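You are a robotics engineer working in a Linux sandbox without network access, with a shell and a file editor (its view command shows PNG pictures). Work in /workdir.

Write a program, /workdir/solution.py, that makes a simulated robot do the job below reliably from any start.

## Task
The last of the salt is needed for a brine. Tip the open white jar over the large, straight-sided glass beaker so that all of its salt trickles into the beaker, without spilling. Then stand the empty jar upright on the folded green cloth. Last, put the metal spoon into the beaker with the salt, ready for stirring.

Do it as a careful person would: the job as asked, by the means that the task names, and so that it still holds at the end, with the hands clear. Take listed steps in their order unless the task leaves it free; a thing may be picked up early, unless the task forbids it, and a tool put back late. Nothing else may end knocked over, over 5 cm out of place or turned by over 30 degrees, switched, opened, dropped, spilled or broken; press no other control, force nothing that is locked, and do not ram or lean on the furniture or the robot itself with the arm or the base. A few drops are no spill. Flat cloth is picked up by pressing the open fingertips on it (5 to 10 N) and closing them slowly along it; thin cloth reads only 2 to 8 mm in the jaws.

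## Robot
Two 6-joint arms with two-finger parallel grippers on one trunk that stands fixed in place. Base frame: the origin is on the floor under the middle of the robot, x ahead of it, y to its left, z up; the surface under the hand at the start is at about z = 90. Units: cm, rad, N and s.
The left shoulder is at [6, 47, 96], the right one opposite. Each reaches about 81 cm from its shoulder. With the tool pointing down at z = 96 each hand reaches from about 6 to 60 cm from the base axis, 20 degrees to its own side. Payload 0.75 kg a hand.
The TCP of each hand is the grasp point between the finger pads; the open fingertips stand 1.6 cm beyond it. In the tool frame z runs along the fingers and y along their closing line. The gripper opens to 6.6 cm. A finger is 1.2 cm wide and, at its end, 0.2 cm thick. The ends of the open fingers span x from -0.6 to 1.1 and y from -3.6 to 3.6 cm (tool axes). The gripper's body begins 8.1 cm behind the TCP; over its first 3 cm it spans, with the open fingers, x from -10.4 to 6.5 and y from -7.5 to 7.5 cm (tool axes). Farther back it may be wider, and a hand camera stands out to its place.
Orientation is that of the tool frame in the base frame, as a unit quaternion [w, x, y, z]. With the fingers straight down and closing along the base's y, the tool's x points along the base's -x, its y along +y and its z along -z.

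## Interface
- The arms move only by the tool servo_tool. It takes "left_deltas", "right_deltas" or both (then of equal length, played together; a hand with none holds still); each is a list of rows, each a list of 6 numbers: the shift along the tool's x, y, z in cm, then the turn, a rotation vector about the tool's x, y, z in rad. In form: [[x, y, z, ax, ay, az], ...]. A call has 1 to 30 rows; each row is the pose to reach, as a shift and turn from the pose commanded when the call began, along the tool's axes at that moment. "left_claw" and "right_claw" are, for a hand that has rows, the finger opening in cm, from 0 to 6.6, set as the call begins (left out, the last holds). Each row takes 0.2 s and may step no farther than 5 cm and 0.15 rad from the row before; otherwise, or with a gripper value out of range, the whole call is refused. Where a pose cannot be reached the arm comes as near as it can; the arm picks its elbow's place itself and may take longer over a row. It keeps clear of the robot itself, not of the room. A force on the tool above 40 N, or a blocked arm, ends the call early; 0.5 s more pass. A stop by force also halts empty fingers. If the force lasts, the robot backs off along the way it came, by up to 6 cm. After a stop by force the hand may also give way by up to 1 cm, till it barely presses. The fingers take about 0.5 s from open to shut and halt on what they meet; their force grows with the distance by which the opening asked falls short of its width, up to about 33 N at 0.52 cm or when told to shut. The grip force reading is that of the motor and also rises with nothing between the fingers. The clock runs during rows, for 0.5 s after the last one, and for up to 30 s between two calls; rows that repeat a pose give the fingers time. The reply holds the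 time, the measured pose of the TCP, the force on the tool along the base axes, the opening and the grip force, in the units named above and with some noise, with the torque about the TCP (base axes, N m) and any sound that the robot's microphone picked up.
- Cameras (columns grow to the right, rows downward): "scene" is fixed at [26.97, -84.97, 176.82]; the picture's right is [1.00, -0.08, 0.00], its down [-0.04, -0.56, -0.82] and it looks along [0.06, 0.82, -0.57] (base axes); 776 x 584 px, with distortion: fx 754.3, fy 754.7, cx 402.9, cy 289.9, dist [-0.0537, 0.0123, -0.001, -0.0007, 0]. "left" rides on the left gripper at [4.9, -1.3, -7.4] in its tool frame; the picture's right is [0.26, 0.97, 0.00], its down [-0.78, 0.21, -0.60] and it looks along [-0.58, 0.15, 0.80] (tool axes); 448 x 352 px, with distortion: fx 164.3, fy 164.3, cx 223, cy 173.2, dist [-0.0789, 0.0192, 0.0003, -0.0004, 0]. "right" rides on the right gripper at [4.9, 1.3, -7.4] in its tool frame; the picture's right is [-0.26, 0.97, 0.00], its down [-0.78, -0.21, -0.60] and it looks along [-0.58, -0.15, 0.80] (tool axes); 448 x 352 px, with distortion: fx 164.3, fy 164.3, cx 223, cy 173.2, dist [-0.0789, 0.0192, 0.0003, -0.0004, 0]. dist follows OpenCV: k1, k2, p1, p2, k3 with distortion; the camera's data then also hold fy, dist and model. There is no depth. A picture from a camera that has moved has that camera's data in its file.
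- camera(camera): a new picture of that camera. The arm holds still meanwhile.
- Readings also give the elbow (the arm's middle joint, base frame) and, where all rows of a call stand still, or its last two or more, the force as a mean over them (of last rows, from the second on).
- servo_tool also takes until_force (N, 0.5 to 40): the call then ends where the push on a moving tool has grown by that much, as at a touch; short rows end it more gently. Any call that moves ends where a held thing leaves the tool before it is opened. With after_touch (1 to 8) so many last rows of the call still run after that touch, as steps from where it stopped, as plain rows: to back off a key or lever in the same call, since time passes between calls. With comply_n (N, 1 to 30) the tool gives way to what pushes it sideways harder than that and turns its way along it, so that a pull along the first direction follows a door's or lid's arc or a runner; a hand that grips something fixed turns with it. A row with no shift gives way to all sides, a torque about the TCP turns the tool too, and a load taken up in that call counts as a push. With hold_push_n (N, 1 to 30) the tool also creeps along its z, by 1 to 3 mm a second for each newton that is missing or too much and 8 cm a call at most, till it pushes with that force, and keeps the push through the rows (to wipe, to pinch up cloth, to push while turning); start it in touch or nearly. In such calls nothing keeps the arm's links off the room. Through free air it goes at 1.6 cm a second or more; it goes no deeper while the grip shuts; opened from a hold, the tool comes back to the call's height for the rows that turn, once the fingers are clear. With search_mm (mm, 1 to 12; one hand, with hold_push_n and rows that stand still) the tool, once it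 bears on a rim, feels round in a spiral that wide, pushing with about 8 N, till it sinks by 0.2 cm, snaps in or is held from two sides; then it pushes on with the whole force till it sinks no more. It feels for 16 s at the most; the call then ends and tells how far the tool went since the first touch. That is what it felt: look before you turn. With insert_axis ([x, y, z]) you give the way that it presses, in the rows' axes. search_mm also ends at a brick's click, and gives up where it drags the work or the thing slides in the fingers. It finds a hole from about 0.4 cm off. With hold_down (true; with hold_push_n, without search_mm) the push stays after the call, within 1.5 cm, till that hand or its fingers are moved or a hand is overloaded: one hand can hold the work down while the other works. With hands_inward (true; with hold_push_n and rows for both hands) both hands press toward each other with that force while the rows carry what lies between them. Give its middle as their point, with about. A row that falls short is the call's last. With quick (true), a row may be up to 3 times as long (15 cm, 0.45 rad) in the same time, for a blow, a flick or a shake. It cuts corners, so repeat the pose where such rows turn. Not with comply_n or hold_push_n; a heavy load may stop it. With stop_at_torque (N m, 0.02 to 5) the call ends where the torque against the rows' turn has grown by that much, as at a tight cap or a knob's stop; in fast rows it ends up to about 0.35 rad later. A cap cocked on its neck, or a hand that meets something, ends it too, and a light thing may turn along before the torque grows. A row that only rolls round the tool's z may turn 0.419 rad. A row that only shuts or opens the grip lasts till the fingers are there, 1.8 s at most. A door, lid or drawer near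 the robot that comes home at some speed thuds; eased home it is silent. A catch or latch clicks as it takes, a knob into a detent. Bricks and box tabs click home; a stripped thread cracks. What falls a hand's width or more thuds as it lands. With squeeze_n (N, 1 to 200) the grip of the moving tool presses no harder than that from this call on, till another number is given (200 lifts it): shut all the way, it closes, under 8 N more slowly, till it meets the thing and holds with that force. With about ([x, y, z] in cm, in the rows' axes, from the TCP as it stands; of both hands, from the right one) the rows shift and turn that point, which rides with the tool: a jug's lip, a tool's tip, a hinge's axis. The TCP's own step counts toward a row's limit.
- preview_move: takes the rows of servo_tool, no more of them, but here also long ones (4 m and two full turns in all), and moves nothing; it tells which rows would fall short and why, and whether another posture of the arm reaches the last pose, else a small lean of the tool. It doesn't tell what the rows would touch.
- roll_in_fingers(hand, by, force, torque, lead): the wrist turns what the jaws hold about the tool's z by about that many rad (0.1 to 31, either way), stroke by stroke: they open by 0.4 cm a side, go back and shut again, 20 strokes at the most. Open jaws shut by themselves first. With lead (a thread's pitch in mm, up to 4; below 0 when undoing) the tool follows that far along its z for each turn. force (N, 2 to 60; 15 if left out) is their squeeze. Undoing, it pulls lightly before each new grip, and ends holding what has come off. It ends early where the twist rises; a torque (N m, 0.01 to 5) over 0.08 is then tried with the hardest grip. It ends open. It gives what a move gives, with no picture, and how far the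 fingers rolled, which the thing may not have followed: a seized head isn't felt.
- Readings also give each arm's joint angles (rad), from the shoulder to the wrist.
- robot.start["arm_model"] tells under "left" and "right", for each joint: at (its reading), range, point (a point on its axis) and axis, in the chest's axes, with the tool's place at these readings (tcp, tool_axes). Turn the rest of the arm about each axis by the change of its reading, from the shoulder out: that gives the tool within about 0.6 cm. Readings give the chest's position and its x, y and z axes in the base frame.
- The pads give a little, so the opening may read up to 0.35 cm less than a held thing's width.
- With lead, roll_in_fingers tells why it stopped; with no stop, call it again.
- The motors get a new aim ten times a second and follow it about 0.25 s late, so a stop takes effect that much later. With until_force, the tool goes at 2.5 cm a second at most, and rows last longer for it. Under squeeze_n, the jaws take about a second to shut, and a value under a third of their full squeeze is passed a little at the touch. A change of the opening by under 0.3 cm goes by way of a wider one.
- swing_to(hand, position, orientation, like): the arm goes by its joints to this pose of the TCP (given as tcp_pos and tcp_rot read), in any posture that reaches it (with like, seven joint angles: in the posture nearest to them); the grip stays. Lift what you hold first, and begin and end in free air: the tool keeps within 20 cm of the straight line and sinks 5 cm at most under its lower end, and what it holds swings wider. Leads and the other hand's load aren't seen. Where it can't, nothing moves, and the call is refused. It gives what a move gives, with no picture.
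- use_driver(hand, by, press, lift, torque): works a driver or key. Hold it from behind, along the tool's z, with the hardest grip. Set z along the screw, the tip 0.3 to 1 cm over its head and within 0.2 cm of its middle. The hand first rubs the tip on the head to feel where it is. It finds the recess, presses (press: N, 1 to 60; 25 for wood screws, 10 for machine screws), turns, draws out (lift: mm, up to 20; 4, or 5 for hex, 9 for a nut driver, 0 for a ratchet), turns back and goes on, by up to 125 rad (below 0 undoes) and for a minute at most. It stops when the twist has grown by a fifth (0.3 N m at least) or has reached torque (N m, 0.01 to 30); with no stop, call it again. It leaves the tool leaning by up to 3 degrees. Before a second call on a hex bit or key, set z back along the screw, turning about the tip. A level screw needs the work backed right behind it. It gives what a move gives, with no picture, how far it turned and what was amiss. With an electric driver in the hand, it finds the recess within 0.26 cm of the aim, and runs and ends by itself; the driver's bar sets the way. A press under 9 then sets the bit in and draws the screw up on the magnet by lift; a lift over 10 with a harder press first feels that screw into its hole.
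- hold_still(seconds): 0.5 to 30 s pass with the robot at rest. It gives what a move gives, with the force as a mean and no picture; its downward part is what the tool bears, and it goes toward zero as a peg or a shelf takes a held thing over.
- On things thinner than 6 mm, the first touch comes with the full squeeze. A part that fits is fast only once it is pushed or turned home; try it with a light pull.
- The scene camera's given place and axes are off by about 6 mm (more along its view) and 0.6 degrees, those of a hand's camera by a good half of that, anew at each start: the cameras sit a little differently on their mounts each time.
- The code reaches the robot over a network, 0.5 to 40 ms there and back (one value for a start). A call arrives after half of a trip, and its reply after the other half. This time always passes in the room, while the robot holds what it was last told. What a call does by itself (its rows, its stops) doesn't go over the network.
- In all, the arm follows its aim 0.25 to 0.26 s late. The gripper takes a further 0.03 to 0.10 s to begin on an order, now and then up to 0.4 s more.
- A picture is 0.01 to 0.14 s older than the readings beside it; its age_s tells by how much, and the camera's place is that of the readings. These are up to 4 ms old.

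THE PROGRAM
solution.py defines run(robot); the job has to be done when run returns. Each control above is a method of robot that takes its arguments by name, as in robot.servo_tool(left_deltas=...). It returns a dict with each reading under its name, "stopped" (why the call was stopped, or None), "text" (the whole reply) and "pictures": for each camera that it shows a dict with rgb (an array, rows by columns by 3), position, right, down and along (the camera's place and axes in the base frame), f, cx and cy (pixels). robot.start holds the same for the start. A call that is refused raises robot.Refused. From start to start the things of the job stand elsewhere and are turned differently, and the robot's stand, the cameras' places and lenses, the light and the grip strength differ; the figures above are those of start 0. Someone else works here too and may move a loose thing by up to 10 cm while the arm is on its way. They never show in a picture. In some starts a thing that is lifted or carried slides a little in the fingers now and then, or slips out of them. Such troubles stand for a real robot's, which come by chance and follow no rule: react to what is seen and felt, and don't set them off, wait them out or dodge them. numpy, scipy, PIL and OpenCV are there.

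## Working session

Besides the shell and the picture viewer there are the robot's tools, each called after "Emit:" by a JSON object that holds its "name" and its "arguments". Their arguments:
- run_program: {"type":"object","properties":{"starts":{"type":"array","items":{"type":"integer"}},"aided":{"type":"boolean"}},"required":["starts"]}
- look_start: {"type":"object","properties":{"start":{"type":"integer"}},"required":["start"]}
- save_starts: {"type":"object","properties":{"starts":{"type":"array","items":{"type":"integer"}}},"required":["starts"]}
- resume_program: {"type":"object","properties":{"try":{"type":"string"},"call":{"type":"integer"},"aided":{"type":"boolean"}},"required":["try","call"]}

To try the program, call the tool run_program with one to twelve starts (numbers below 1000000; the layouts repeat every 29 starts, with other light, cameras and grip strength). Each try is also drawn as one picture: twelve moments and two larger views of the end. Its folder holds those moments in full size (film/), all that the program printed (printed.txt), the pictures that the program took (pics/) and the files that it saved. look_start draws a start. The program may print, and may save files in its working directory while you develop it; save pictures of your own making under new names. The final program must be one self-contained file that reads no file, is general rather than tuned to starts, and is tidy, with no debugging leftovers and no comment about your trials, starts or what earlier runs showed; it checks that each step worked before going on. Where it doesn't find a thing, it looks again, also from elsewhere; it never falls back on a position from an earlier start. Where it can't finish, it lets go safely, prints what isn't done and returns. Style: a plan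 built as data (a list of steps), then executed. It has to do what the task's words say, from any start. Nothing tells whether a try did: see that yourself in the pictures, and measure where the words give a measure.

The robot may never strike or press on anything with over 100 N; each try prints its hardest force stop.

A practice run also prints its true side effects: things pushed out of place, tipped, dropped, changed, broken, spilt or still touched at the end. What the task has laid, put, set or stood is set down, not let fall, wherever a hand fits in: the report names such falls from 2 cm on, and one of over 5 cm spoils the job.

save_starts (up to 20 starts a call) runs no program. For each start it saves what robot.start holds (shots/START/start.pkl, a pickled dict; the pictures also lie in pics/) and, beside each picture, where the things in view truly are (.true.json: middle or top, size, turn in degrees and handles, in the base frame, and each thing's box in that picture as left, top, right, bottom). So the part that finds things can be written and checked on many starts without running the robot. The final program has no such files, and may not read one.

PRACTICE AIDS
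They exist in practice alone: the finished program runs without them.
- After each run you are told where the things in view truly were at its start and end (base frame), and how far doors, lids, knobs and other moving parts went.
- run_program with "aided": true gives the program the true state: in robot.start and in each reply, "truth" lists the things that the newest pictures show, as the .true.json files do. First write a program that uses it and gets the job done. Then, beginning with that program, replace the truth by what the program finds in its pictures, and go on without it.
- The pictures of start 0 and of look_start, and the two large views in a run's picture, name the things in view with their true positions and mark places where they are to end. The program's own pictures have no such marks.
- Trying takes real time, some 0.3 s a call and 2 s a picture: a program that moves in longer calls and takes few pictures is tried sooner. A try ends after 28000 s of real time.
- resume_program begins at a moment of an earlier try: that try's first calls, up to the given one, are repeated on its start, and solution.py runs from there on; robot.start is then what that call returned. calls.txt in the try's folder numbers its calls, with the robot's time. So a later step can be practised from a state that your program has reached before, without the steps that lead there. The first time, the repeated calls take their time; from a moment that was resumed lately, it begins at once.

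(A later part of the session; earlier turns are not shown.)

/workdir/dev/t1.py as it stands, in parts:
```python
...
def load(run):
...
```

```bash
cd /workdir && cat src/5_things.py src/6_plans.py
```

```text
# ---------------------------------------------------------------- finding things

JAR_SKIN = [(3.1, 0), (3.2, 0.8), (3.35, 1.5), (3.55, 2.3), (4, 3.1), (4, 4.3), (4, 5.6), (4, 7), (3.9, 8.3)]

# vagueness: error of the outline; good: quality that proves a fit; faint: quality that bears out a known place;
# step: of the search; detail: pixels needed per cm.
Kind = namedtuple("Kind", "name shape height radius vagueness good faint step detail turns area")
BALANCE = Kind("balance", balance_outline, BENCH, 10, 0.4, 0.5, 0.5, 1.0, 1.5, 1, ((32, 68), (-58, -12)))
JAR = Kind("jar", jar_outline, BENCH + JAR_HEIGHT, JAR_RADIUS, 0.08, 0.6, 0.6, 0.6, 2.5, 1, WORK_AREA)
BEAKER = Kind("beaker", beaker_outline, BENCH + BEAKER_HEIGHT, BEAKER_RADIUS, 0.15, 0.45, 0.3, 0.6, 2.5, 1, WORK_AREA)
SPOON = Kind("spoon", spoon_outline, BENCH, 0.5, 0.25, 0.5, 0.5, 0.75, 3.3, 48, WORK_AREA)
# Rounds of the search for how a held thing sits: slide, swing, number of swings, say of the other cameras.
SEATING = {"jar": [(1.5, 0.45, 15, 0.5), (0.4, 0.08, 15, 0), (0.12, 0.03, 15, 0)],
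           "spoon": [(1.5, 1.5, 51, 1), (0.4, 0.08, 15, 1)]}


def drum(top, frame, circles, count=16):
    """Points on circles (radius, depth under the top) round the z axis of a frame."""
    around = heading(np.arange(count) * 2 * np.pi / count)
    return top + np.vstack([radius * around - depth * UP for radius, depth in circles]) @ frame.T


def weight(fits):
    """How much several views together speak for a thing being where they were fitted."""
    return sum(max(seen.quality - 0.3, -0.1) * seen.share for seen in fits)


def fused(fits, height):
    """The place at a known height on which several fits agree best."""
    weights = [np.linalg.inv(3 * seen.covariance + 0.03 * np.eye(3)) for seen in fits] + [np.diag(1e4 * UP)]
    places = [seen.origin for seen in fits] + [height * UP]
    return np.linalg.solve(sum(weights), sum(w @ place for w, place in zip(weights, places)))


def gleams(spoon):
    """Whether a fitted spoon's bowl has the strong light and shade of polished steel."""
    bowl = drum(SPOON_BOWL[3] * [1, 0, 1], np.diag([1.5, 1, 1]), grid([0.3, 0.6, 0.9, 1.2], [0]), 12)
    points, view = spoon.origin + bowl @ spoon.frame.T, spoon.view
    shown = view.sees(points)
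    return shown.mean() > 0.6 and np.std(sample(view.grey, view.project(points[shown]))) > 0.13


class Thing:
    """Something that is known by its outline: where it is, who holds it, how it was last seen."""

    def __init__(self, kind):
        self.kind, self.name, self.height = kind, kind.name, kind.height
        self.origin, self.frame, self.mark = None, np.eye(3), None
        self.holder = self.in_tool = self.as_taken = None
        self.seen = []

    @property
    def standing(self):
        return self.mark is not None

    def forget(self):
        self.mark, self.height = None, self.kind.height

    def fits(self, views, origin, frame, doubt):
        spread = np.array([1, 1, 1, 0.008, 0.008, 0.1 if self.kind.turns > 1 else 0.005])
        fits = [fit_near(view, self.kind.shape, origin, frame, doubt, spread) for view in views
                if length(origin - view.position) < view.focal / self.kind.detail
                and view.trace(self.kind.shape(origin, frame, view.position))[3].mean() > 0.25]
        return [seen for seen in fits if seen.share > 0.3]

    def proven_by(self, fits, need=None):
        need = need or self.kind.good
        return any(seen.quality > need + max(0.8 - seen.share, 0) / 2 and seen.share > 0.5 for seen in fits)

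    def newly_proven_by(self, fits):
        """A new place needs more: so thin a thing as the spoon has to be seen from nearby, and to gleam."""
        if self.kind is not SPOON:
            return self.proven_by(fits) and weight(fits) > 0.28
        near = [seen for seen in fits if length(seen.origin - seen.view.position) < 38]
        return self.proven_by(near) and weight(fits) > 0.28 and any(map(gleams, fits))

    def likely_places(self, views, area, doubt, others):
        """The few poses in an area at which the views together show most of the outline."""
        step, frames = self.kind.step, turn(2, np.arange(self.kind.turns) * 2 * np.pi / self.kind.turns)
        xs, ys = (np.arange(low, high, step) for low, high in area)
        origins = at_height(grid(xs, ys), self.height)
        free = leeway(at_height(origins, BENCH), others) > self.kind.radius - 0.7
        total = np.zeros((len(frames), len(origins)))
        for view in views:
            score = np.zeros_like(total)
            wanted = maximum_filter(view.sees(origins).reshape(len(xs), -1), int(8 / step)).ravel()
            wanted &= free & (length(origins - view.position) < view.focal / self.kind.detail)
            for k, frame in enumerate(frames if wanted.any() else []):
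                points, tangents, kinds, shown = self.kind.shape(origins[wanted], frame, view.position)
                sparse = Outline(points[..., ::2, :], tangents[..., ::2, :], kinds[::2], shown[..., ::2])
                support, share = likeness(view, sparse, step / 3)
                score[k, wanted] = support - 0.15 * share
            wide = 1 + 2 * int(0.6 * doubt / step)
            total += 0.2 * score + maximum_filter(score.reshape(-1, len(xs), len(ys)), (1, wide, wide)).reshape(total.shape)
        places = []
        while len(places) < 4 and total.max() > 0.05:
            k, i = np.unravel_index(total.argmax(), total.shape)
            places.append((origins[i], frames[k]))
            total[np.ix_(frames[:, :, 0] @ frames[k, :, 0] > 0.9, length(origins - origins[i]) < 2.5)] = 0
        return places

    def rivals(self, views, area, doubt, others):
        """Fits at the likeliest free places of an area."""
        found = [self.fits(views, *place, doubt) for place in self.likely_places(views, area, doubt, others)]
        return [fits for fits in found
                if fits and leeway(at_height(fused(fits, self.height), BENCH), others) > self.kind.radius - 1.2]

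    def locate(self, views, doubt, wanted, others):
        """Fits of the thing: at its old place, unless something nearby looks more like it, or where it is now."""
        fits = self.fits(views, self.origin, self.frame, doubt) if self.standing else []
        plain = any(seen.quality > self.kind.good + 0.17 and seen.share > 0.7 for seen in fits)
        areas, need = [], self.kind.good
        if self.origin is not None and not plain and (wanted or any(seen.share > 0.5 for seen in fits)):
            areas.append(self.origin[:2, None] + [-13, 13])
            need = self.kind.faint
        for area in areas + [self.kind.area] * (wanted and not self.standing):
            better = [rival for rival in self.rivals(views, area, doubt, others) if weight(rival) > weight(fits) + 0.06]
            proven = list(filter(self.newly_proven_by, better))
            if proven:
                fits, need = max(proven, key=weight), self.kind.good
                break
            if fits and any(length(fused(rival, self.height) - self.origin) > 1.5 for rival in better):
                fits = []
        return [seen for seen in fits if seen.quality > need - 0.03] if self.proven_by(fits, need) else []


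class Patch:
    """Something flat that is known by its colour."""

    def __init__(self, name, channel, radius, height):
        self.name, self.channel, self.radius, self.height = name, channel, radius, height
        self.origin, self.seen = None, False

    def forget(self):
        self.seen = False

    def locate(self, views):
        xs, ys = (np.arange(low - 8, high + 8, 0.5) for low, high in WORK_AREA)
        points = at_height(grid(xs, ys), BENCH + 0.4 * self.height)
        say = np.array([view.sees(points) * np.maximum(unit(view.position - points)[:, 2] - 0.25, 0) ** 2
                        for view in views])
        tinted = np.array([sample(view.tint(self.channel), view.project(points)) > 0.2 for view in views])
        votes = (say * (2.0 * tinted - 1)).sum(0) / (say.sum(0) + 1e-6)
        disc = cv2.getStructuringElement(cv2.MORPH_ELLIPSE, (int(4 * self.radius) + 1,) * 2)
        cover = cv2.filter2D(votes.reshape(len(xs), -1), -1, disc / disc.sum(), borderType=cv2.BORDER_CONSTANT).ravel()
        self.seen = cover.max() > 0.4
        if self.seen:
            self.origin = at_height(points[cover > cover.max() - 0.05].mean(0), BENCH + self.height)


def leeway(points, obstacles):
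    return np.min([np.full(points.shape[:-1], 99.0)] + [distance(points) for distance in obstacles], 0)


def speckle(view, middle, radius):
    """How grainy a level disc looks, as salt does, in units of the picture's own noise; None if it is hidden."""
    points = drum(middle, np.eye(3), grid(np.linspace(0.3, 1, 6) * radius, [0]), 24)
    shown = view.sees(points)
    if shown.mean() < 0.6 or length(middle - view.position) > view.focal / 3.8:
        return None
    detail = np.abs(view.grey - blurred(view.grey, 1.5))
    return np.median(sample(detail, view.project(points[shown]))) / (np.median(detail) + 0.004)


def leaning_handle(views, rim):
    """How plainly the views together show a spoon's handle that rises from the salt and leans on the rim (up to 1)."""
    side, across_floor, foot, flip = grid(np.arange(0, 360, 4) * DEG, np.arange(-60, 61, 10) * DEG,
                                          [1.6, 2.4, 3.1], [0, np.pi]).T
    tips = rim + (0.6 - BEAKER_HEIGHT) * UP - foot[:, None] * heading(side + across_floor)
    down = unit(tips - rim - (BEAKER_RADIUS - 0.2) * heading(side))
    frames = turn(2, bearing(down)) @ turn(1, -np.arcsin(down[:, 2])) @ turn(0, flip) @ turn(1, 0.06)
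    bars = tips[:, None] + (handle_line(np.linspace(-6.7, 2, 14)) - SPOON_BOWL[-1]) @ transposed(frames)
    support, share = 0, 0.7
    for view in views:
        pixels = view.project(bars)
        per_cm = view.focal / length(view.position - rim) * across(pixels[:, -1:] - pixels[:, :1])
        off_salt = length(np.cross(unit(bars - view.position), at_height(rim, BENCH + 1.6) - view.position))
        shown = view.sees(bars) & (off_salt > BEAKER_RADIUS)
        left, middle, right = (np.array([sample(view.grey, pixels + (off + error) * per_cm) for error in (-0.2, 0, 0.2)])
                               for off in (-0.65, 0, 0.65))
        ridge = np.abs(middle - (left + right) / 2) - np.abs(left - right) / 2
        support, share = support + (np.clip(ridge / 0.1, 0, 1) * shown).mean(-1).max(0), share + shown.mean(-1)
    return np.max(support / share)


def handle_line(along):
    return np.c_[along, 0 * along, np.interp(along, *SPOON_HANDLE.T[::2])]


class Bench:
    """What the robot knows of the bench. Every look brings all of it up to date."""

    def __init__(self, link, arms):
        self.link, self.arms = link, arms
        self.things = self.balance, self.jar, self.beaker, self.spoon = list(map(Thing, (BALANCE, JAR, BEAKER, SPOON)))
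        self.patches = self.cloth, self.lid = Patch("cloth", 1, 9, CLOTH_HEIGHT), Patch("lid", 0, 3, LID_HEIGHT)
        views = {camera: View(camera, picture) for camera, picture in link.reply["pictures"].items()}
        self.calibration = Calibration(arms, views)
        self.views = [self.take_in(view) for view in views.values()]

    def snap(self, camera):
        return self.take_in(View(camera, self.link.picture(camera)))

    def take_in(self, view):
        self.calibration.register(view)
        for side, arm in self.arms.items():
            if side == view.camera:
                tcp, axes = arm.pose
                for part, sign in itertools.product((BLADE_TIP + BLADE_ROOT, KNUCKLE), (1, -1)):
                    view.hide_behind(tcp + finger(part, arm.width, sign) @ axes.T, 0)
            else:
                view.hide_behind_balls(*body_balls(side, arm.q, hand_balls(arm.width)))
        if not any(thing.holder and thing.holder.side == view.camera for thing in self.things):
            self.calibration.add_lines(view)
        return view

    def look(self, cameras=("scene", "left", "right"), wanted=(), doubt=0.8, earlier=()):
        """Take pictures and place the things in them; doubt is how far off the calibration may still be."""
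        views = self.views = list(earlier) + [self.snap(camera) for camera in cameras]
        self.calibration.adjust(views, rough=doubt > 1)
        for thing in self.things:
            thing.seen = []
            if thing.holder:
                self.place_held(thing)
            elif thing in wanted or thing.standing and (thing is not self.balance or doubt > 1):
                self.place_standing(thing, doubt, thing in wanted)
            self.hide_behind(thing)
            if thing is self.jar:
                self.place_patches()
        self.calibration.adjust(views, rough=doubt > 1)
        for thing in self.things:
            if thing.standing:
                thing.origin = at_height(self.calibration.values[thing.mark:], thing.height)

    def place_standing(self, thing, doubt, wanted):
        others = self.footprints(self.things[:self.things.index(thing)] + [self.cloth] * (thing is self.spoon))
        thing.seen = thing.locate(self.views, doubt, wanted, others)
        if thing.seen:
            origin = fused(thing.seen, thing.height)
            if not thing.standing or length(origin - thing.origin) > 1.5 * doubt:
                thing.origin, thing.mark = origin, self.calibration.new_mark(origin)
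            if thing.kind.turns > 1:
                thing.frame = turn(2, bearing(sum(seen.frame[:, 0] * weight([seen]) for seen in thing.seen)))
            for seen in thing.seen:
                self.calibration.add_sighting(thing.mark, thing.height, thing.kind.vagueness, seen)

    def place_patches(self):
        for patch in self.patches:
            patch.locate(self.views)
        for view in self.views:
            view.hide_colours()

    def place_held(self, thing):
        """See how a held thing sits now: it may have slid, swung about the fingertips or rolled between them."""
        arm = thing.holder
        if any(view.camera == arm.side for view in self.views):
            rolled = arm.width < FLAT_HANDLE and abs(thing.in_tool[1][1, 1]) > 0.7
            guesses = rolled_flat(*thing.in_tool) if rolled else [thing.in_tool]
            thing.in_tool = max((self.seat(thing, guess) for guess in guesses), key=lambda seat: seat[0])[1]
        tcp, axes = arm.pose
        thing.origin, thing.frame = tcp + axes @ thing.in_tool[0], axes @ thing.in_tool[1]
        arm.load = load_balls(thing.kind, *thing.in_tool)

    def seat(self, thing, guess):
        """How well the views bear out a held thing's best pose near a guess, and that pose in the tool."""
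        (tcp, axes), (origin, frame) = thing.holder.pose, guess
        slides = np.eye(3)[::2] if thing is self.jar else 2 * frame.T[:1]
        for shift, swing, count, others_say in SEATING[thing.name]:
            moves = grid(*[np.linspace(-shift, shift, 9)] * len(slides), np.linspace(-swing, swing, count))
            swings = turn(1, moves[:, -1])
            origins, frames = FINGERTIP + moves[:, :-1] @ slides + swings @ (origin - FINGERTIP), swings @ frame
            score, proven = -0.02 * np.hypot(length(moves), 4 * moves[:, -1]), np.zeros(len(moves), bool)
            for view in self.views:
                own = view.camera == thing.holder.side
                if own or others_say:
                    outline = thing.kind.shape(tcp + origins @ axes.T, axes @ frames, view.position)
                    edges = outline._replace(shown=outline.shown & (outline.kinds != BLANK))
                    support, share = likeness(view, edges, shift / 10 if own else 0.3)
                    score += (support - 0.15 * share) * (1 if own else others_say)
                    proven |= support > (thing.kind.good - 0.1) * np.maximum(share, 0.35)
            best = score.argmax()
            origin, frame = origins[best], frames[best]
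        return score[best], (origin, frame) if proven[best] else guess

    def hide_behind(self, thing):
        for view in self.views:
            if thing is self.balance and thing.standing:
                for low, high in BALANCE_BOXES[:-1]:
                    view.hide_behind(thing.origin + grid(*zip(low, high)))
            if thing is self.jar and (thing.standing or thing.holder):
                view.hide_behind(drum(thing.origin, thing.frame, JAR_SKIN[::4], 10))

    def footprints(self, things):
        """What those of the things that are on the bench take up of it. The bench ends in front of the balance."""
        found = []
        for thing in things:
            if thing in self.patches:
                found += [tube(thing.origin, -99, 1.25 * thing.radius)] if thing.origin is not None else []
            elif thing.standing and thing is self.balance:
                low, high = thing.origin + BALANCE_BOXES.min((0, 1)), thing.origin + BALANCE_BOXES.max((0, 1))
                found += [box(level(low), high), box((0, -99, 0), (low[0] - 1, 99, 200))]
            elif thing.standing and thing is self.spoon:
                found.append(rod(*(thing.origin + end * thing.frame[:, 0] for end in (-6, 6)), 1.5))
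            elif thing.standing:
                found.append(tube(thing.origin, -99, thing.kind.radius))
        return found

    def obstacles(self, arm, floor=BENCH + CLOTH_HEIGHT, without=(), known_only=False):
        """All that an arm has to keep off, with wherever things not yet found may be. The floor covers flat ones."""
        found = [ground(floor), box((-60, 60, 102), (150, 90, 250)), box((62, -90, 138), (150, 90, 250))]
        for other in self.arms.values():
            if other is not arm and other not in without:
                found += other.as_obstacles()
        if self.balance.standing:
            found += [box(*(self.balance.origin + corners)) for corners in BALANCE_BOXES]
        elif not known_only:
            found.append(box((30, -90, 0), (150, -10, 130)))
        for thing, inner, outer in ((self.jar, -9, JAR_RADIUS), (self.beaker, BEAKER_RADIUS - 0.2, RIM_RADIUS + 0.3)):
            if thing.standing and thing not in without:
                found.append(tube(thing.origin, inner, outer))
            elif not (thing.standing or thing.holder or known_only):
                found.append(box((24, -90, 0), (150, 90, thing.height)))
        return found


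def rolled_flat(origin, frame):
    """The two poses in the tool of a spoon whose handle has rolled from its edges onto its flat."""
    ends = origin + handle_line((FINGERTIP - origin) @ frame[:, 0] + np.array([-0.5, 0.5])) @ frame.T
    rolls = rotation(np.outer([np.pi / 2, -np.pi / 2], unit(ends[1] - ends[0])))
    return [(ends[0] + roll @ (origin - ends[0]), roll @ frame) for roll in rolls]


def load_balls(kind, origin, frame):
    """Balls that stand for a held jar or spoon."""
    if kind is JAR:
        return as_balls(drum(origin, frame, JAR_SKIN))
    edge = np.vstack([SPOON_HANDLE, SPOON_BOWL])
    return as_balls(origin + np.vstack([edge, edge * [1, -1, 1], [(4.8, 0, 0)]]) @ frame.T)


# ---------------------------------------------------------------- tool poses for each part of the job

CAMERA, SIGHT = np.array([4.9, 0, -7.4]), unit([-0.25, 0, 1])
GRIP_PITCH, GRIP_DEPTH, GRIP_DROP = 9 * DEG, 0.7, 0.7
APPROACH = [(7.5, 2.5), (3.0, 0.0), (0.0, 0.0)]
TILTS = np.arange(20, 171, 10) * DEG
LIP_SETBACK = 1.5
SPOON_OPENING = 2.8


def apply(axes, vectors):
    return np.einsum("...ij,...j->...i", axes, vectors)


def tool_for(origin, frame, in_tool):
    """The tool pose that gives a held thing this pose."""
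    axes = frame @ transposed(in_tool[1])
    return origin - apply(axes, in_tool[0]), axes


def laden_hand(kind, in_tool):
    """Balls for a hand that holds a thing or lets go of it. The spoon may touch what it is put into."""
    width, give = (OPEN, 0) if kind is JAR else (SPOON_OPENING, 0.7)
    return np.vstack([hand_balls(width), load_balls(kind, *in_tool) - [0, 0, 0, give]])


def viewpoints(target, yaw, pitch, far, blockers, onlooker):
    """Tool poses from which the hand's camera sees the target, and what each costs; the onlooker should see it too."""
    choice = grid(np.arange(-90, 91, 15) * DEG, np.arange(-20, 41, 10) * DEG, [-5, 0, 6, 13])
    axes = pointing(yaw + choice[:, 0], pitch + choice[:, 1])
    eyes = target - (far + choice[:, 2:]) * (axes @ SIGHT)
    line = np.linspace(target, eyes, 9, axis=1)[:, 2:]
    gap = np.min([(distance(line) / length(line - target)).min(1) for distance in blockers], 0)
    cost = length(choice * [8, 12, 0.35]) + 60 * np.clip(0.15 - gap, 0, 0.3)
    tcp = eyes - axes @ CAMERA
    aside = np.min([rod(target, onlooker, 0)(tcp - back * axes[..., 2]) for back in (0, 10, 20)], 0)
    return tcp[:, None], axes[:, None], cost + 0.5 * np.clip(13 - aside, 0, 6)


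def neck_grip(top, yaw, back=0.0, rise=0.0):
    """The tool pose with the fingertips on either side of the jar's neck, or so far back and above."""
    axes = pointing(yaw, GRIP_PITCH)
    return top + (rise - GRIP_DROP) * UP + (GRIP_DEPTH - back) * heading(yaw) - axes @ FINGERTIP, axes


JAR_IN_TOOL = -neck_grip(np.zeros(3), 0.0)[0] @ pointing(0.0, GRIP_PITCH), pointing(0.0, GRIP_PITCH).T


def facing_frame(axis):
    """The frame of a held jar, in the tool's axes, whose x points the way of the fingers."""
    side = unit(np.cross(axis, UP))
    return np.stack([np.cross(side, axis), side, axis], 1)


def standing(spot, in_tool, yaw, back=0.0, rise=0.0):
    """The tool pose that has the held jar upright on a spot, or so far back and above."""
    return tool_for(spot + (JAR_HEIGHT + rise) * UP - back * heading(yaw), turn(2, yaw),
                    (in_tool[0], facing_frame(in_tool[1][:, 2])))


def from_all_sides(arm, place, pose, stages):
    """Headings for a hand at a place, and the runs of poses and costs that go with them."""
    aside = np.arange(-120, 121, 7.5) * DEG
    yaws = bearing(place - SHOULDER[arm.side]) + aside
    tcp, axes = (np.stack(part, 1) for part in zip(*(pose(yaws, *stage) for stage in stages)))
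    return yaws, (tcp, axes, 2 * np.abs(aside))


def pouring(in_tool, way, lead, short):
    """Tool poses for TILTS, about a beaker whose rim's middle is the origin, as low as there is room.

    The jar rolls to the given side; lead turns its lowest lip ahead of the lower finger, and short
    keeps the stream that much to the arm's side of the middle.
    """
    frames = (turn(1, np.arcsin(np.sin(TILTS) * np.sin(lead)))
              @ turn(0, way * np.arctan2(np.sin(TILTS) * np.cos(lead), np.cos(TILTS))))
    axis = frames[..., 2]
    top = -LIP_SETBACK * unit(level(axis)) - [short, 0, 0] - MOUTH_RADIUS * unit(axis * axis[:, 2:] - UP)
    tcp, axes = tool_for(top, frames, (in_tool[0], facing_frame(in_tool[1][:, 2])))
    heights, balls = np.arange(1.5, 14, 0.25), laden_hand(JAR, in_tool)
    middles = tcp[:, None] + balls[:, :3] @ transposed(axes) + heights[:, None, None, None] * UP
    beaker, floor = tube(np.zeros(3), BEAKER_RADIUS - 0.8, RIM_RADIUS + 0.8), ground(LID_HEIGHT - BEAKER_HEIGHT)
    tight = (np.minimum(beaker(middles), floor(middles)) - balls[:, 3]).min(-1) < 1.5
    return tcp + np.where(tight, heights[:, None], heights[0]).max(0)[:, None] * UP, axes


def turned_about(origin, yaw, tcp, axes):
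    spin = turn(2, yaw)[..., None, :, :]
    return origin + apply(spin, tcp), spin @ axes


def handle_grips(alongs, leans, skews):
    """Ways to hold the lying spoon by its handle: its poses in the tool, and what each costs."""
    along, lean, skew, flip = grid(alongs, np.multiply(leans, DEG), np.multiply(skews, DEG), [0, np.pi]).T
    frames = transposed(turn(0, skew) @ pointing(0.0, np.pi / 2 - lean, flip))
    tips = np.stack([along, 0 * along, 0.5 * np.abs(np.sin(lean)) + 1.7 * np.abs(np.sin(skew))], 1)
    cost = 2 * np.abs(along - alongs[0]) + 12 * (lean - 0.3) ** 2 + 40 * skew ** 2
    return list(zip(zip(FINGERTIP - apply(frames, tips), frames), cost))


# The handle's arch stands clear of the bench, so the whole pads get round it.
DIP_GRIPS = handle_grips([-2.4, -1.6, -3.0], [0, 15, 30], [0])
OTHER_GRIPS = handle_grips([-1.2, -2.4, 0, 1.2], range(-30, 31, 15), range(-24, 25, 8))


def lying(origins, frames, in_tool):
    """Runs of two tool poses for a spoon that lies so and is held so: over it, and on it."""
    tcp, axes = tool_for(origins, frames, in_tool)
    return np.stack([tcp + 5 * UP, tcp], -2).reshape(-1, 2, 3), np.stack([axes, axes], -3).reshape(-1, 2, 3, 3)


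def spoon_dips(rim):
    """Runs of spoon poses from over the beaker down into it, bowl first, and what each costs."""
    leans = np.arange(-24, 25, 12) * DEG
    yaw, lean, skew, gap = grid(np.arange(0, 360, 15) * DEG, leans, leans, [1, 1.8, 2.6]).T
    frames = turn(2, yaw) @ turn(0, skew) @ turn(1, np.pi / 2 + lean)
    deepest = rim + (0.5 + gap - BEAKER_HEIGHT)[:, None] * UP + 4.6 * level(frames[..., 0])
    tips = np.linspace(rim + 2.5 * UP, deepest, 5, axis=1)
    cost = 1.5 * gap ** 2 + 40 * np.maximum(np.hypot(lean, skew) - 0.3, 0)
    return tips - (frames @ SPOON_BOWL[-1])[:, None], np.repeat(frames[:, None], 5, 1), cost
```

```bash
cd /workdir && cat dev/stress.py; cat dev/rec.py; ls runs/016_start38; for s in 43 31 38; do echo == $s; cut -c1-160 runs/016_start$s/stress.txt; done
```

```text
def _run(robot):
    global DIP_GRIPS
    job=Job(robot); job.carry_out(PLAN[0]); sp=job.spoon; F=open('stress.txt','w')
    def state():
        tcp,ax=sp.holder.pose; o,f=sp.as_taken
        return f"w{sp.holder.width} {((np.array(_T['sample spoon']['centre'])-tcp-ax@(o+.7*f[:,2]))@ax@f).round(1)}"
    for along in [-3.0,-2.2,-1.4]*3:
        DIP_GRIPS=handle_grips([along],[15,30],[0]); o=f'{along}: '
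        try:
            if not sp.holder: job.pick_up_spoon()
            it=sp.as_taken; arm=sp.holder
            o+=f'{arm.side[0]} {((FINGERTIP-it[0])@it[1])[0]:.1f}/{np.arcsin(it[1][2,0])/DEG:.0f}/{np.arcsin(it[1][2,1])/DEG:.0f}/{np.sign(it[1][0,0]):.0f} '+state()
            tcp,axes,cost=job.dips(sp.in_tool)
            arm.begin(tcp[:,:1]+3*UP,axes[:,:1],cost,job.bench.obstacles(arm),job.bench.obstacles(arm)); o+=' | '+state()
            job.link.call('hold_still',seconds=15); job.inspect(sp); o+=' | '+state()
            job.lay_spoon_down()
        except Trouble as t:
            o+=f' !{str(t)[-70:]}'; job.recover()
        print(o,file=F,flush=True)


# ---- recorder (development only)
import pickle,time,traceback
np.set_printoptions(suppress=True,precision=2,linewidth=220)
_N={'jar':'salt jar','beaker':'large beaker','spoon':'sample spoon','balance':'analytical balance'}; _T={}; _F=[None]; _K=[0]
def pr(*a): print(*a,file=_F[0],flush=True)
def _wrap(cls,name,before=None,after=None):
    f=getattr(cls,name)
    def g(self,*a,**k):
        if before: before(self,*a,**k)
        t=time.process_time(); r=f(self,*a,**k)
        if after: after(self,r,time.process_time()-t,*a,**k)
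        return r
    g.__name__=name; setattr(cls,name,g)
def _look(b,r,t,*a,**k):
    o=f' look #{_K[0]} {"".join(v.camera[0] for v in b.views)} {t:.1f}s'
    for th in b.things[1:]:
        if th.origin is None: continue
        T=_T.get(_N[th.name]); mid=th.origin+th.frame[:,2]*{'jar':-4.15,'beaker':-5.5,'spoon':.7}[th.name]
        o+=f' | {th.name[0].upper()}{th.mark or ""} {(mid-T["centre"] if T else mid).round(1)} '+' '.join(f'{s.view.camera[0]}{s.quality:.2f}' for s in th.seen)
        if th.holder: o+=f' held {th.in_tool[0] if th.name=="jar" else (FINGERTIP-th.in_tool[0])@th.in_tool[1]} {th.in_tool[1][:,2 if th.name=="jar" else 0]} w{th.holder.width}'
    T=_T.get('folded cleaning cloth'); pr(o,'| C',b.cloth.seen and (b.cloth.origin-(T['centre'] if T else 0))[:2].round(1),'L',b.lid.seen and b.lid.origin[:2].round())
_wrap(Bench,'look',None,_look)
_wrap(Arm,'follow',None,lambda a,r,t,p,*x,**k:pr('  ',a.side[0],a.link.reply['time_s'],a.pose[0].round(1),'err',a.pose[0]-forward(a.side,np.reshape(p,(-1,6))[-1])[0],'q',a.q))
_wrap(Arm,'set_jaws',None,lambda a,r,t,w:pr('   jaws',w,a.width,a.link.reply[a.side+'_finger_force']))
_wrap(Trouble,'__init__',lambda s,*a:pr('!!',*a))
for _n,_f in list(vars(Job).items()):
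    if callable(_f) and _n not in('__init__','jar_before_hand','inspect','look_until','other','dips','carry_out','best_dip','best_pour','fixtures','neck_grips','set_downs','cloth_side','nearest_free_arm','free_places','spoon_grips'): _wrap(Job,_n,lambda s,*a,_n=_n,**k:pr('>',_n,*[getattr(x,'name',getattr(x,'side','')) for x in a]))
PLAN=[Step(p.goal,[getattr(Job,a.__name__) for a in p.actions],getattr(Job,p.check.__name__),p.tries) for p in PLAN]
def _log(name,fmt):
    f=globals()[name]
    def g(*a): r=f(*a); pr('  ',name,fmt(a),None if r is None else round(float(r),2)); return r
    globals()[name]=g
_log('speckle',lambda a:a[0].camera); _log('leaning_handle',lambda a:'h')
_wrap(Job,'best_pour',None,lambda j,r,t,a,i:pr('   style',a.side,round(r[0],1),r[1]))
_wrap(Thing,'newly_proven_by',None,lambda th,r,t,f:f and pr('     rival',th.name,f[0].origin.round(1),r,round(weight(f),2),' '.join(f'{x.view.camera[0]}{x.quality:.2f}/{x.share:.1f}' for x in f)))
class _Rec:
    def __init__(s,robot): s.r=robot; s.start=robot.start; s.Refused=robot.Refused; s.log=[('start',{},robot.start)]; s.note(robot.start)
    def note(s,r): _T.update({t['name']:t for t in r.get('truth') or []})
    def __getattr__(s,n):
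        def f(**k):
            _K[0]=len(s.log)
            try: r=getattr(s.r,n)(**k)
            except s.Refused as e: s.log.append((n,k,str(e))); raise
            s.log.append((n,k,r)); s.note(r); return r
        return f
_run=run
def run(robot):
    _F[0]=open('out.txt','w'); R=_Rec(robot)
    try: _run(R)
    finally: pr('cpu',time.process_time()); pickle.dump(R.log,open('log.pkl','wb'))
calls.txt
film
film.png
log.pkl
out.txt
pics
printed.txt
solution.py
stress.txt
== 43
-3.0:  !the spoon or the beaker is no longer where it was
-2.2: r -1.3/-0/-8/1 w0.55 [ 0.1 -0.   0. ] | w0.55 [ 0.1  0.1 -0. ] | w0.55 [ 0.2  0.1 -0.1]
-1.4: r -1.4/30/0/1 w0.59 [-0.5  0.  -0.6] | w0.59 [ 0.1 -0.4 -0.4] | w0.59 [-0.1 -0.4 -0.4]
-3.0: r -2.8/31/0/1 w0.65 [-0.2  0.3  0. ] | w0.65 [ 0.  -0.2 -0. ] | w0.65 [-0.1 -0.3 -0. ]
-2.2: r -2.1/30/0/1 w0.63 [-0.2  0.2 -0.1] !e held thing left the tool; the commanded pose is now the measured one
-1.4: r -1.2/30/0/1 w0.6 [0.1 0.2 0. ] | w0.6 [ 0.1 -0.2 -0. ] | w0.6 [ 0.2 -0.2  0. ]
-3.0: r -2.8/31/-0/1 w0.67 [-0.3  0.1  0.1] !e held thing left the tool; the commanded pose is now the measured one
-2.2:  !e held thing left the tool; the commanded pose is now the measured one
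-1.4: r -1.3/30/0/1 w0.6 [-0.   0.1 -0.1] | w0.18 [ 0.2 -0.7  0. ] | w0.18 [ 0.2 -0.5 -0. ]
== 31
-3.0:  !e held thing left the tool; the commanded pose is now the measured one
-2.2: r -2.3/15/-0/-1 w0.63 [-0.4 -0.8 -0. ] | w0.18 [-0.  -0.2 -1.1] | w0.18 [-0.  -0.2 -1.1]
-1.4: r -1.6/30/0/1 w0.64 [ 0.5  0.8 -0. ] | w0.64 [ 0.   0.4 -0.8] | w0.64 [-0.   0.3 -0.8]
-3.0: r -3.1/30/0/1 w0.67 [0.5 0.6 0.1] | w0.67 [ 0.1 -0.1 -0.7] | w0.67 [ 0.1 -0.1 -0.7]
-2.2: r -2.2/30/0/1 w0.66 [0.6 0.6 0. ] | w0.66 [ 0.1  0.4 -0.7] | w0.66 [ 0.1  0.3 -0.8]
-1.4: r -1.4/30/0/1 w0.62 [0.5 0.6 0. ] | w0.62 [ 0.1  0.2 -0.8] | w0.62 [-0.   0.3 -0.7]
-3.0: r -3.0/30/0/1 w0.71 [ 0.4  0.7 -0. ] | w0.71 [ 0.1 -0.3 -0.7] | w0.71 [ 0.2 -0.2 -0.7]
-2.2: r -2.3/30/0/1 w0.7 [0.4 0.6 0.1] | w0.7 [ 0.  -0.3 -0.5] | w0.7 [ 0.1 -0.3 -0.6]
-1.4:  !e held thing left the tool; the commanded pose is now the measured one
== 38
-3.0: l -2.8/30/0/-1 w0.68 [ 0.   0.2 -0. ] !e held thing left the tool; the commanded pose is now the measured one
-2.2: l -2.1/30/0/1 w0.61 [ 0.1  0.  -0. ] | w0.61 [-0.2  0.3 -0.3] | w0.61 [-0.2  0.3 -0.2]
-1.4: l -1.3/31/-0/1 w0.58 [ 0.5 -0.1 -0. ] | w0.58 [ 0.3  0.3 -0.3] | w0.58 [ 0.4  0.3 -0.3]
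-3.0: l -2.8/31/-0/1 w0.67 [ 0.3 -0.1 -0.1] | w0.67 [ 0.3  0.3 -0.2] | w0.67 [ 0.2  0.2 -0.1]
-2.2: l -2.0/30/-0/1 w0.63 [ 0.1 -0.1  0.1] | w0.63 [ 0.3  0.3 -0.1] | w0.63 [0.3 0.4 0. ]
-1.4: l -1.3/30/-0/1 w0.6 [ 0.3 -0.1 -0. ] | w0.6 [ 0.4  0.3 -0.1] | w0.6 [ 0.4  0.3 -0. ]
-3.0: l -2.9/30/-0/1 w0.66 [ 0.1 -0.   0. ] | w0.69 [ 0.1  0.4 -0.1] | w0.69 [ 0.1  0.5 -0.1]
-2.2: l -2.1/30/-0/1 w0.65 [ 0.1 -0.2  0.1] | w0.65 [0.5 0.4 0. ] | w0.65 [0.3 0.4 0.1]
-1.4: l -1.3/31/-0/1 w0.57 [ 0.1 -0.2  0.1] | w0.59 [0.2 0.5 0.1] | w0.59 [0.2 0.5 0.1]
```

```bash
cd /workdir && cat > /tmp/a.py <<'E'
import pickle,sys,numpy as np
for s in (43,31,38):
    log=pickle.load(open(f'runs/016_start{s}/log.pkl','rb'))
    print('==',s,len(log))
    t0=None
    for i,(n,k,r) in enumerate(log):
        if not isinstance(r,dict) or n in('camera','start'): continue
        for side in('left','right'):
            if k.get(side+'_claw')==0: t0=r['time_s']; z0=r[side+'_tcp_pos']; sd=side; print(f' grip #{i} t{t0} {side[0]} w{r[side+"_width"]} F{r[side+"_finger_force"]}',end='')
            if t0 and k.get(side+'_claw')==2.8 and side==sd: print(f' -> open after {r["time_s"]-t0:.1f}'); t0=None
        if r.get('stopped'): print(f' LOST #{i} after {r["time_s"]-(t0 or 0):.1f} at {np.round(np.array(r[sd+"_tcp_pos"])-z0,1)} w{r[sd+"_width"]} {n} rows {len(k.get(sd+"_deltas",[]))} dt {r["time_s"]-log[i-1][2].get("time_s",0):.1f}',end='')
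    del log
E
python3 /tmp/a.py; cat runs/016_start43/printed.txt | head -20
```

```text
== 43 297
 grip #38 t65.0 r w0.55 F28.9 -> open after 48.6
 grip #78 t144.7 r w0.6 F29.1 -> open after 46.5
 grip #117 t220.1 r w0.65 F28.9 -> open after 46.7
 grip #155 t296.9 r w0.63 F29.0 LOST #160 after 5.4 at [-0.7  3.  10.3] w0.0 servo_tool rows 29 dt 302.3 -> open after 6.9
 grip #181 t335.1 r w0.6 F29.0 -> open after 50.9
 grip #223 t418.1 r w0.67 F28.7 LOST #228 after 5.4 at [-0.4  1.3 13.8] w0.0 servo_tool rows 16 dt 423.5 -> open after 6.9
 grip #250 t457.2 r w0.65 F29.2 LOST #251 after 2.4 at [0. 0. 4.] w0.04 servo_tool rows 9 dt 2.4 -> open after 3.9
 grip #272 t492.3 r w0.6 F29.0 -> open after 49.6
== 31 351
 grip #39 t61.7 r w0.67 F20.6 LOST #40 after 2.6 at [-0.1 -0.1  4. ] w0.01 servo_tool rows 9 dt 2.6 -> open after 4.2
 grip #61 t93.6 r w0.63 F21.1 -> open after 46.6
 grip #100 t173.8 r w0.64 F21.5 -> open after 49.1
 grip #141 t251.4 r w0.67 F21.2 -> open after 49.0
 grip #182 t328.9 r w0.66 F21.5 -> open after 48.4
 grip #222 t406.2 r w0.62 F21.0 -> open after 45.5
 grip #260 t480.0 r w0.71 F21.1 -> open after 49.1
 grip #304 t561.9 r w0.71 F21.2 -> open after 48.5
 grip #344 t639.5 r w0.59 F20.8 LOST #345 after 2.3 at [0.1 0.1 4.1] w0.0 servo_tool rows 9 dt 2.3 -> open after 3.8
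== 38 379
 grip #36 t66.7 l w0.68 F32.7 LOST #41 after 6.4 at [ 7.3  0.4 12.4] w0.02 servo_tool rows 16 dt 73.1 -> open after 7.9
 grip #64 t111.8 l w0.61 F33.0 -> open after 49.0
 grip #107 t194.8 l w0.58 F32.7 -> open after 47.8
 grip #149 t273.8 l w0.67 F32.8 -> open after 47.4
 grip #189 t352.5 l w0.63 F32.9 -> open after 49.8
 grip #230 t432.7 l w0.6 F33.2 -> open after 49.8
 grip #271 t510.6 l w0.67 F33.3 -> open after 47.0
 grip #310 t588.1 l w0.65 F33.2 -> open after 49.8
 grip #352 t669.9 l w0.57 F33.9 -> open after 52.0
```

```bash
cd /workdir && cat dev/sh.py; grep -n "SPOON_HANDLE =\|SPOON_BOWL =" -A3 src/3_vision.py; grep -e 'jaws 0' -A3 -B4 runs/016_start43/out.txt | sed 's/  */ /g; s/| J.*| S/S/; s/| C.*//' | cut -c1-150 | sed -n 19,72p
```

```text
import sys,pickle; sys.path.insert(0,'dev'); from viz import *
log=pickle.load(open(sys.argv[1]+'/log.pkl','rb')); S=float(sys.argv[2]); ims=[]
for k in eval(sys.argv[4]):
    n,a,r=log[k]
    if n!='camera': continue
    p=r['pictures'][a['camera']]; im=p['rgb']
    if a['camera']=='scene':
        prev=[x[2] for x in log[:k] if isinstance(x[2],dict) and 'left_tcp_pos' in x[2]][-1]; side=sys.argv[5] if len(sys.argv)>5 else 'left'
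        u=proj(p,np.array(prev[side+'_tcp_pos'])-[0,0,4]); l,t=int(np.clip(u[0]-112,0,776-224)),int(np.clip(u[1]-88,0,584-176)); im=cv2.resize(im[t:t+176,l:l+224],None,fx=2,fy=2,interpolation=cv2.INTER_CUBIC)
    im=cv2.resize(im,None,fx=S,fy=S,interpolation=cv2.INTER_CUBIC); cv2.putText(im,f'{k} {a["camera"]}',(4,im.shape[0]-6),0,.5,(255,255,0)); ims.append(im)
tile(ims,int(sys.argv[3]),'pics/v.png')
184:SPOON_HANDLE = np.array([(-7, 0, 0.25), (-6.75, 0.37, 0.25), (-5.5, 0.4, 0.22), (-3, 0.33, 0.48), (0, 0.23, 1.15),
185-                         (1.3, 0.19, 1.35), (2.1, 0.22, 1.35)])
186:SPOON_BOWL = np.array([(2.3, 0.37, 1.35), (2.8, 0.87, 1.25), (3.6, 1.3, 1.15), (4.6, 1.47, 1.05), (5.6, 1.28, 1),
187-                       (6.4, 0.9, 1), (6.85, 0.47, 1), (7, 0, 1)])
188-SPOON_WIRES = [wire(np.multiply(line, [1, sign, 1]), spacing, kind) for sign in (1, -1) for line, spacing, kind in [
189-    (SPOON_HANDLE, 0.6, EDGE), (SPOON_BOWL, 0.35, EDGE),
 r 215.6 [33.5 -1.8 91.7] err [0.05 0.06 0.43] q [ 1.14 0.39 1.61 -0.45 0.75 -2.25]
 jaws 1.6 1.65 1.8
 r 218.6 [33.6 -1.9 91.7] err [0.21 0. 0.42] q [ 1.13 0.39 1.61 -0.45 0.74 -2.25]
> grip right spoon 
 jaws 0 0.65 28.9
 r 222.5 [33.7 -1.9 95.7] err [ 0.08 -0.01 -0.03] q [ 1.13 0.35 1.54 -0.41 0.85 -2.31]
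 look #121 slr 0.7s S [ 0.3 -0.2 0. ] held [-2.83 -0.01 0.47] [0.87 0. 0.49] w0.65 
 r 229.7 [ 29.1 11.5 117.5] err [-0.15 0.09 0.22] q [ 1.19 0.34 1.07 0. 0.65 -0.24]
--
 r 292.6 [34.1 -1.3 91.6] err [0.02 0.11 0.28] q [ 1.13 0.41 1.58 -0.44 0.74 -2.28]
 jaws 1.6 1.7 2.5
 r 295.4 [34.1 -1.4 91.6] err [0.04 0.09 0.27] q [ 1.13 0.41 1.58 -0.44 0.74 -2.28]
> grip right spoon 
 jaws 0 0.63 29.0
 r 299.2 [34.2 -1.3 95.6] err [ 0.05 0.14 -0.05] q [ 1.12 0.37 1.5 -0.38 0.85 -2.34]
 look #159 slr 0.7s S [ 0.3 -0.1 0.1] held [-2.05 0.01 0.41] [ 0.87 -0. 0.49] w0.63 
!! the right arm did not get there: stopped in row 9 (right hand): the held thing left the tool; the commanded pose is now the measured one
--
 r 330.6 [30.9 -2.9 91.7] err [-0.02 0.06 0.36] q [ 1.14 0.31 1.74 -0.36 0.63 -2.46]
 jaws 1.6 1.69 1.0
 r 333.6 [31. -2.9 91.6] err [0.08 0.05 0.35] q [ 1.14 0.31 1.74 -0.37 0.64 -2.46]
> grip right spoon 
 jaws 0 0.6 29.0
 r 337.5 [31. -2.6 95.6] err [-0.01 0.13 -0.04] q [ 1.14 0.26 1.67 -0.32 0.74 -2.51]
 look #185 slr 1.0s S [ 0.4 0.1 -0.1] held [-1.59 -0. 0.35] [0.83 0. 0.56] w0.6 
 r 346.1 [ 31.2 8.7 116.1] err [ 0.11 -0.15 0.02] q [ 1.08 0.24 1.34 0.51 0.43 -0.56]
--
 r 413.6 [33.6 -1. 91.6] err [0.05 0.1 0.32] q [ 1.16 0.44 1.54 -0.49 0.82 -2.13]
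 jaws 1.6 1.6 0.6
 r 416.6 [33.7 -1. 91.6] err [0.18 0.03 0.28] q [ 1.16 0.44 1.54 -0.49 0.82 -2.13]
> grip right spoon 
 jaws 0 0.67 28.7
 r 420.5 [33.7 -1. 95.7] err [-0.01 -0. 0.05] q [ 1.16 0.39 1.47 -0.45 0.91 -2.19]
 look #227 slr 0.7s S [ 0.1 -0.1 0.1] held [-2.63 -0.01 0.36] [0.88 0. 0.47] w0.67 
!! the right arm did not get there: stopped in row 9 (right hand): the held thing left the tool; the commanded pose is now the measured one
--
 r 452.7 [30.5 -1.3 91.6] err [-0.03 0.15 0.59] q [ 1.21 0.39 1.62 -0.51 0.8 -2.07]
 jaws 1.6 1.66 2.2
 r 455.7 [30.7 -1.5 91.6] err [0.15 0. 0.63] q [ 1.21 0.39 1.62 -0.51 0.8 -2.07]
> grip right spoon 
 jaws 0 0.65 29.2
!! the right arm did not get there: stopped in row 9 (right hand): the held thing left the tool; the commanded pose is now the measured one
> recover
> lose_hold spoon
--
 r 487.8 [30.6 -1.1 91.6] err [-0.04 0.06 0.28] q [ 1.21 0.4 1.6 -0.5 0.81 -2.08]
 jaws 1.6 1.69 1.6
 r 490.8 [30.8 -1.1 91.6] err [0.08 0.01 0.29] q [ 1.21 0.4 1.6 -0.5 0.81 -2.07]
> grip right spoon 
 jaws 0 0.6 29.0
 r 494.6 [30.8 -1.1 95.5] err [-0.04 0.04 -0.03] q [ 1.21 0.36 1.53 -0.45 0.92 -2.14]
 look #276 slr 0.7s S [ 0.4 0.1 -0. ] held [-1.67 0.01 0.27] [ 0.84 -0.01 0.54] w0.6 
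 r 503.1 [ 31.3 9. 116.2] err [ 0.2 -0.09 0.02] q [ 1.08 0.25 1.34 0.55 0.41 -0.59]
```

```bash
cd /workdir && grep -H "left the tool" runs/*/out.txt | sed 's/runs\///; s/\/out.txt//; s/!! the \(.*\) arm did not get there: stopped in/\1/; s/(.*//' ; python3 dev/sh.py runs/016_start43 1.0 3 '[121,159,185,227,276,119]' right
```

```text
010_start10:left row 8 
011_start4:left row 8 
011_start4:right row 10 
014_start31:right row 14 
014_start40:right row 13 
014_start40:right row 9 
014_start41:left row 8 
014_start46:right row 8 
016_start31:right row 9 
016_start31:right row 9 
016_start38:left row 14 
016_start43:right row 9 
016_start43:right row 9 
016_start43:right row 9 
```

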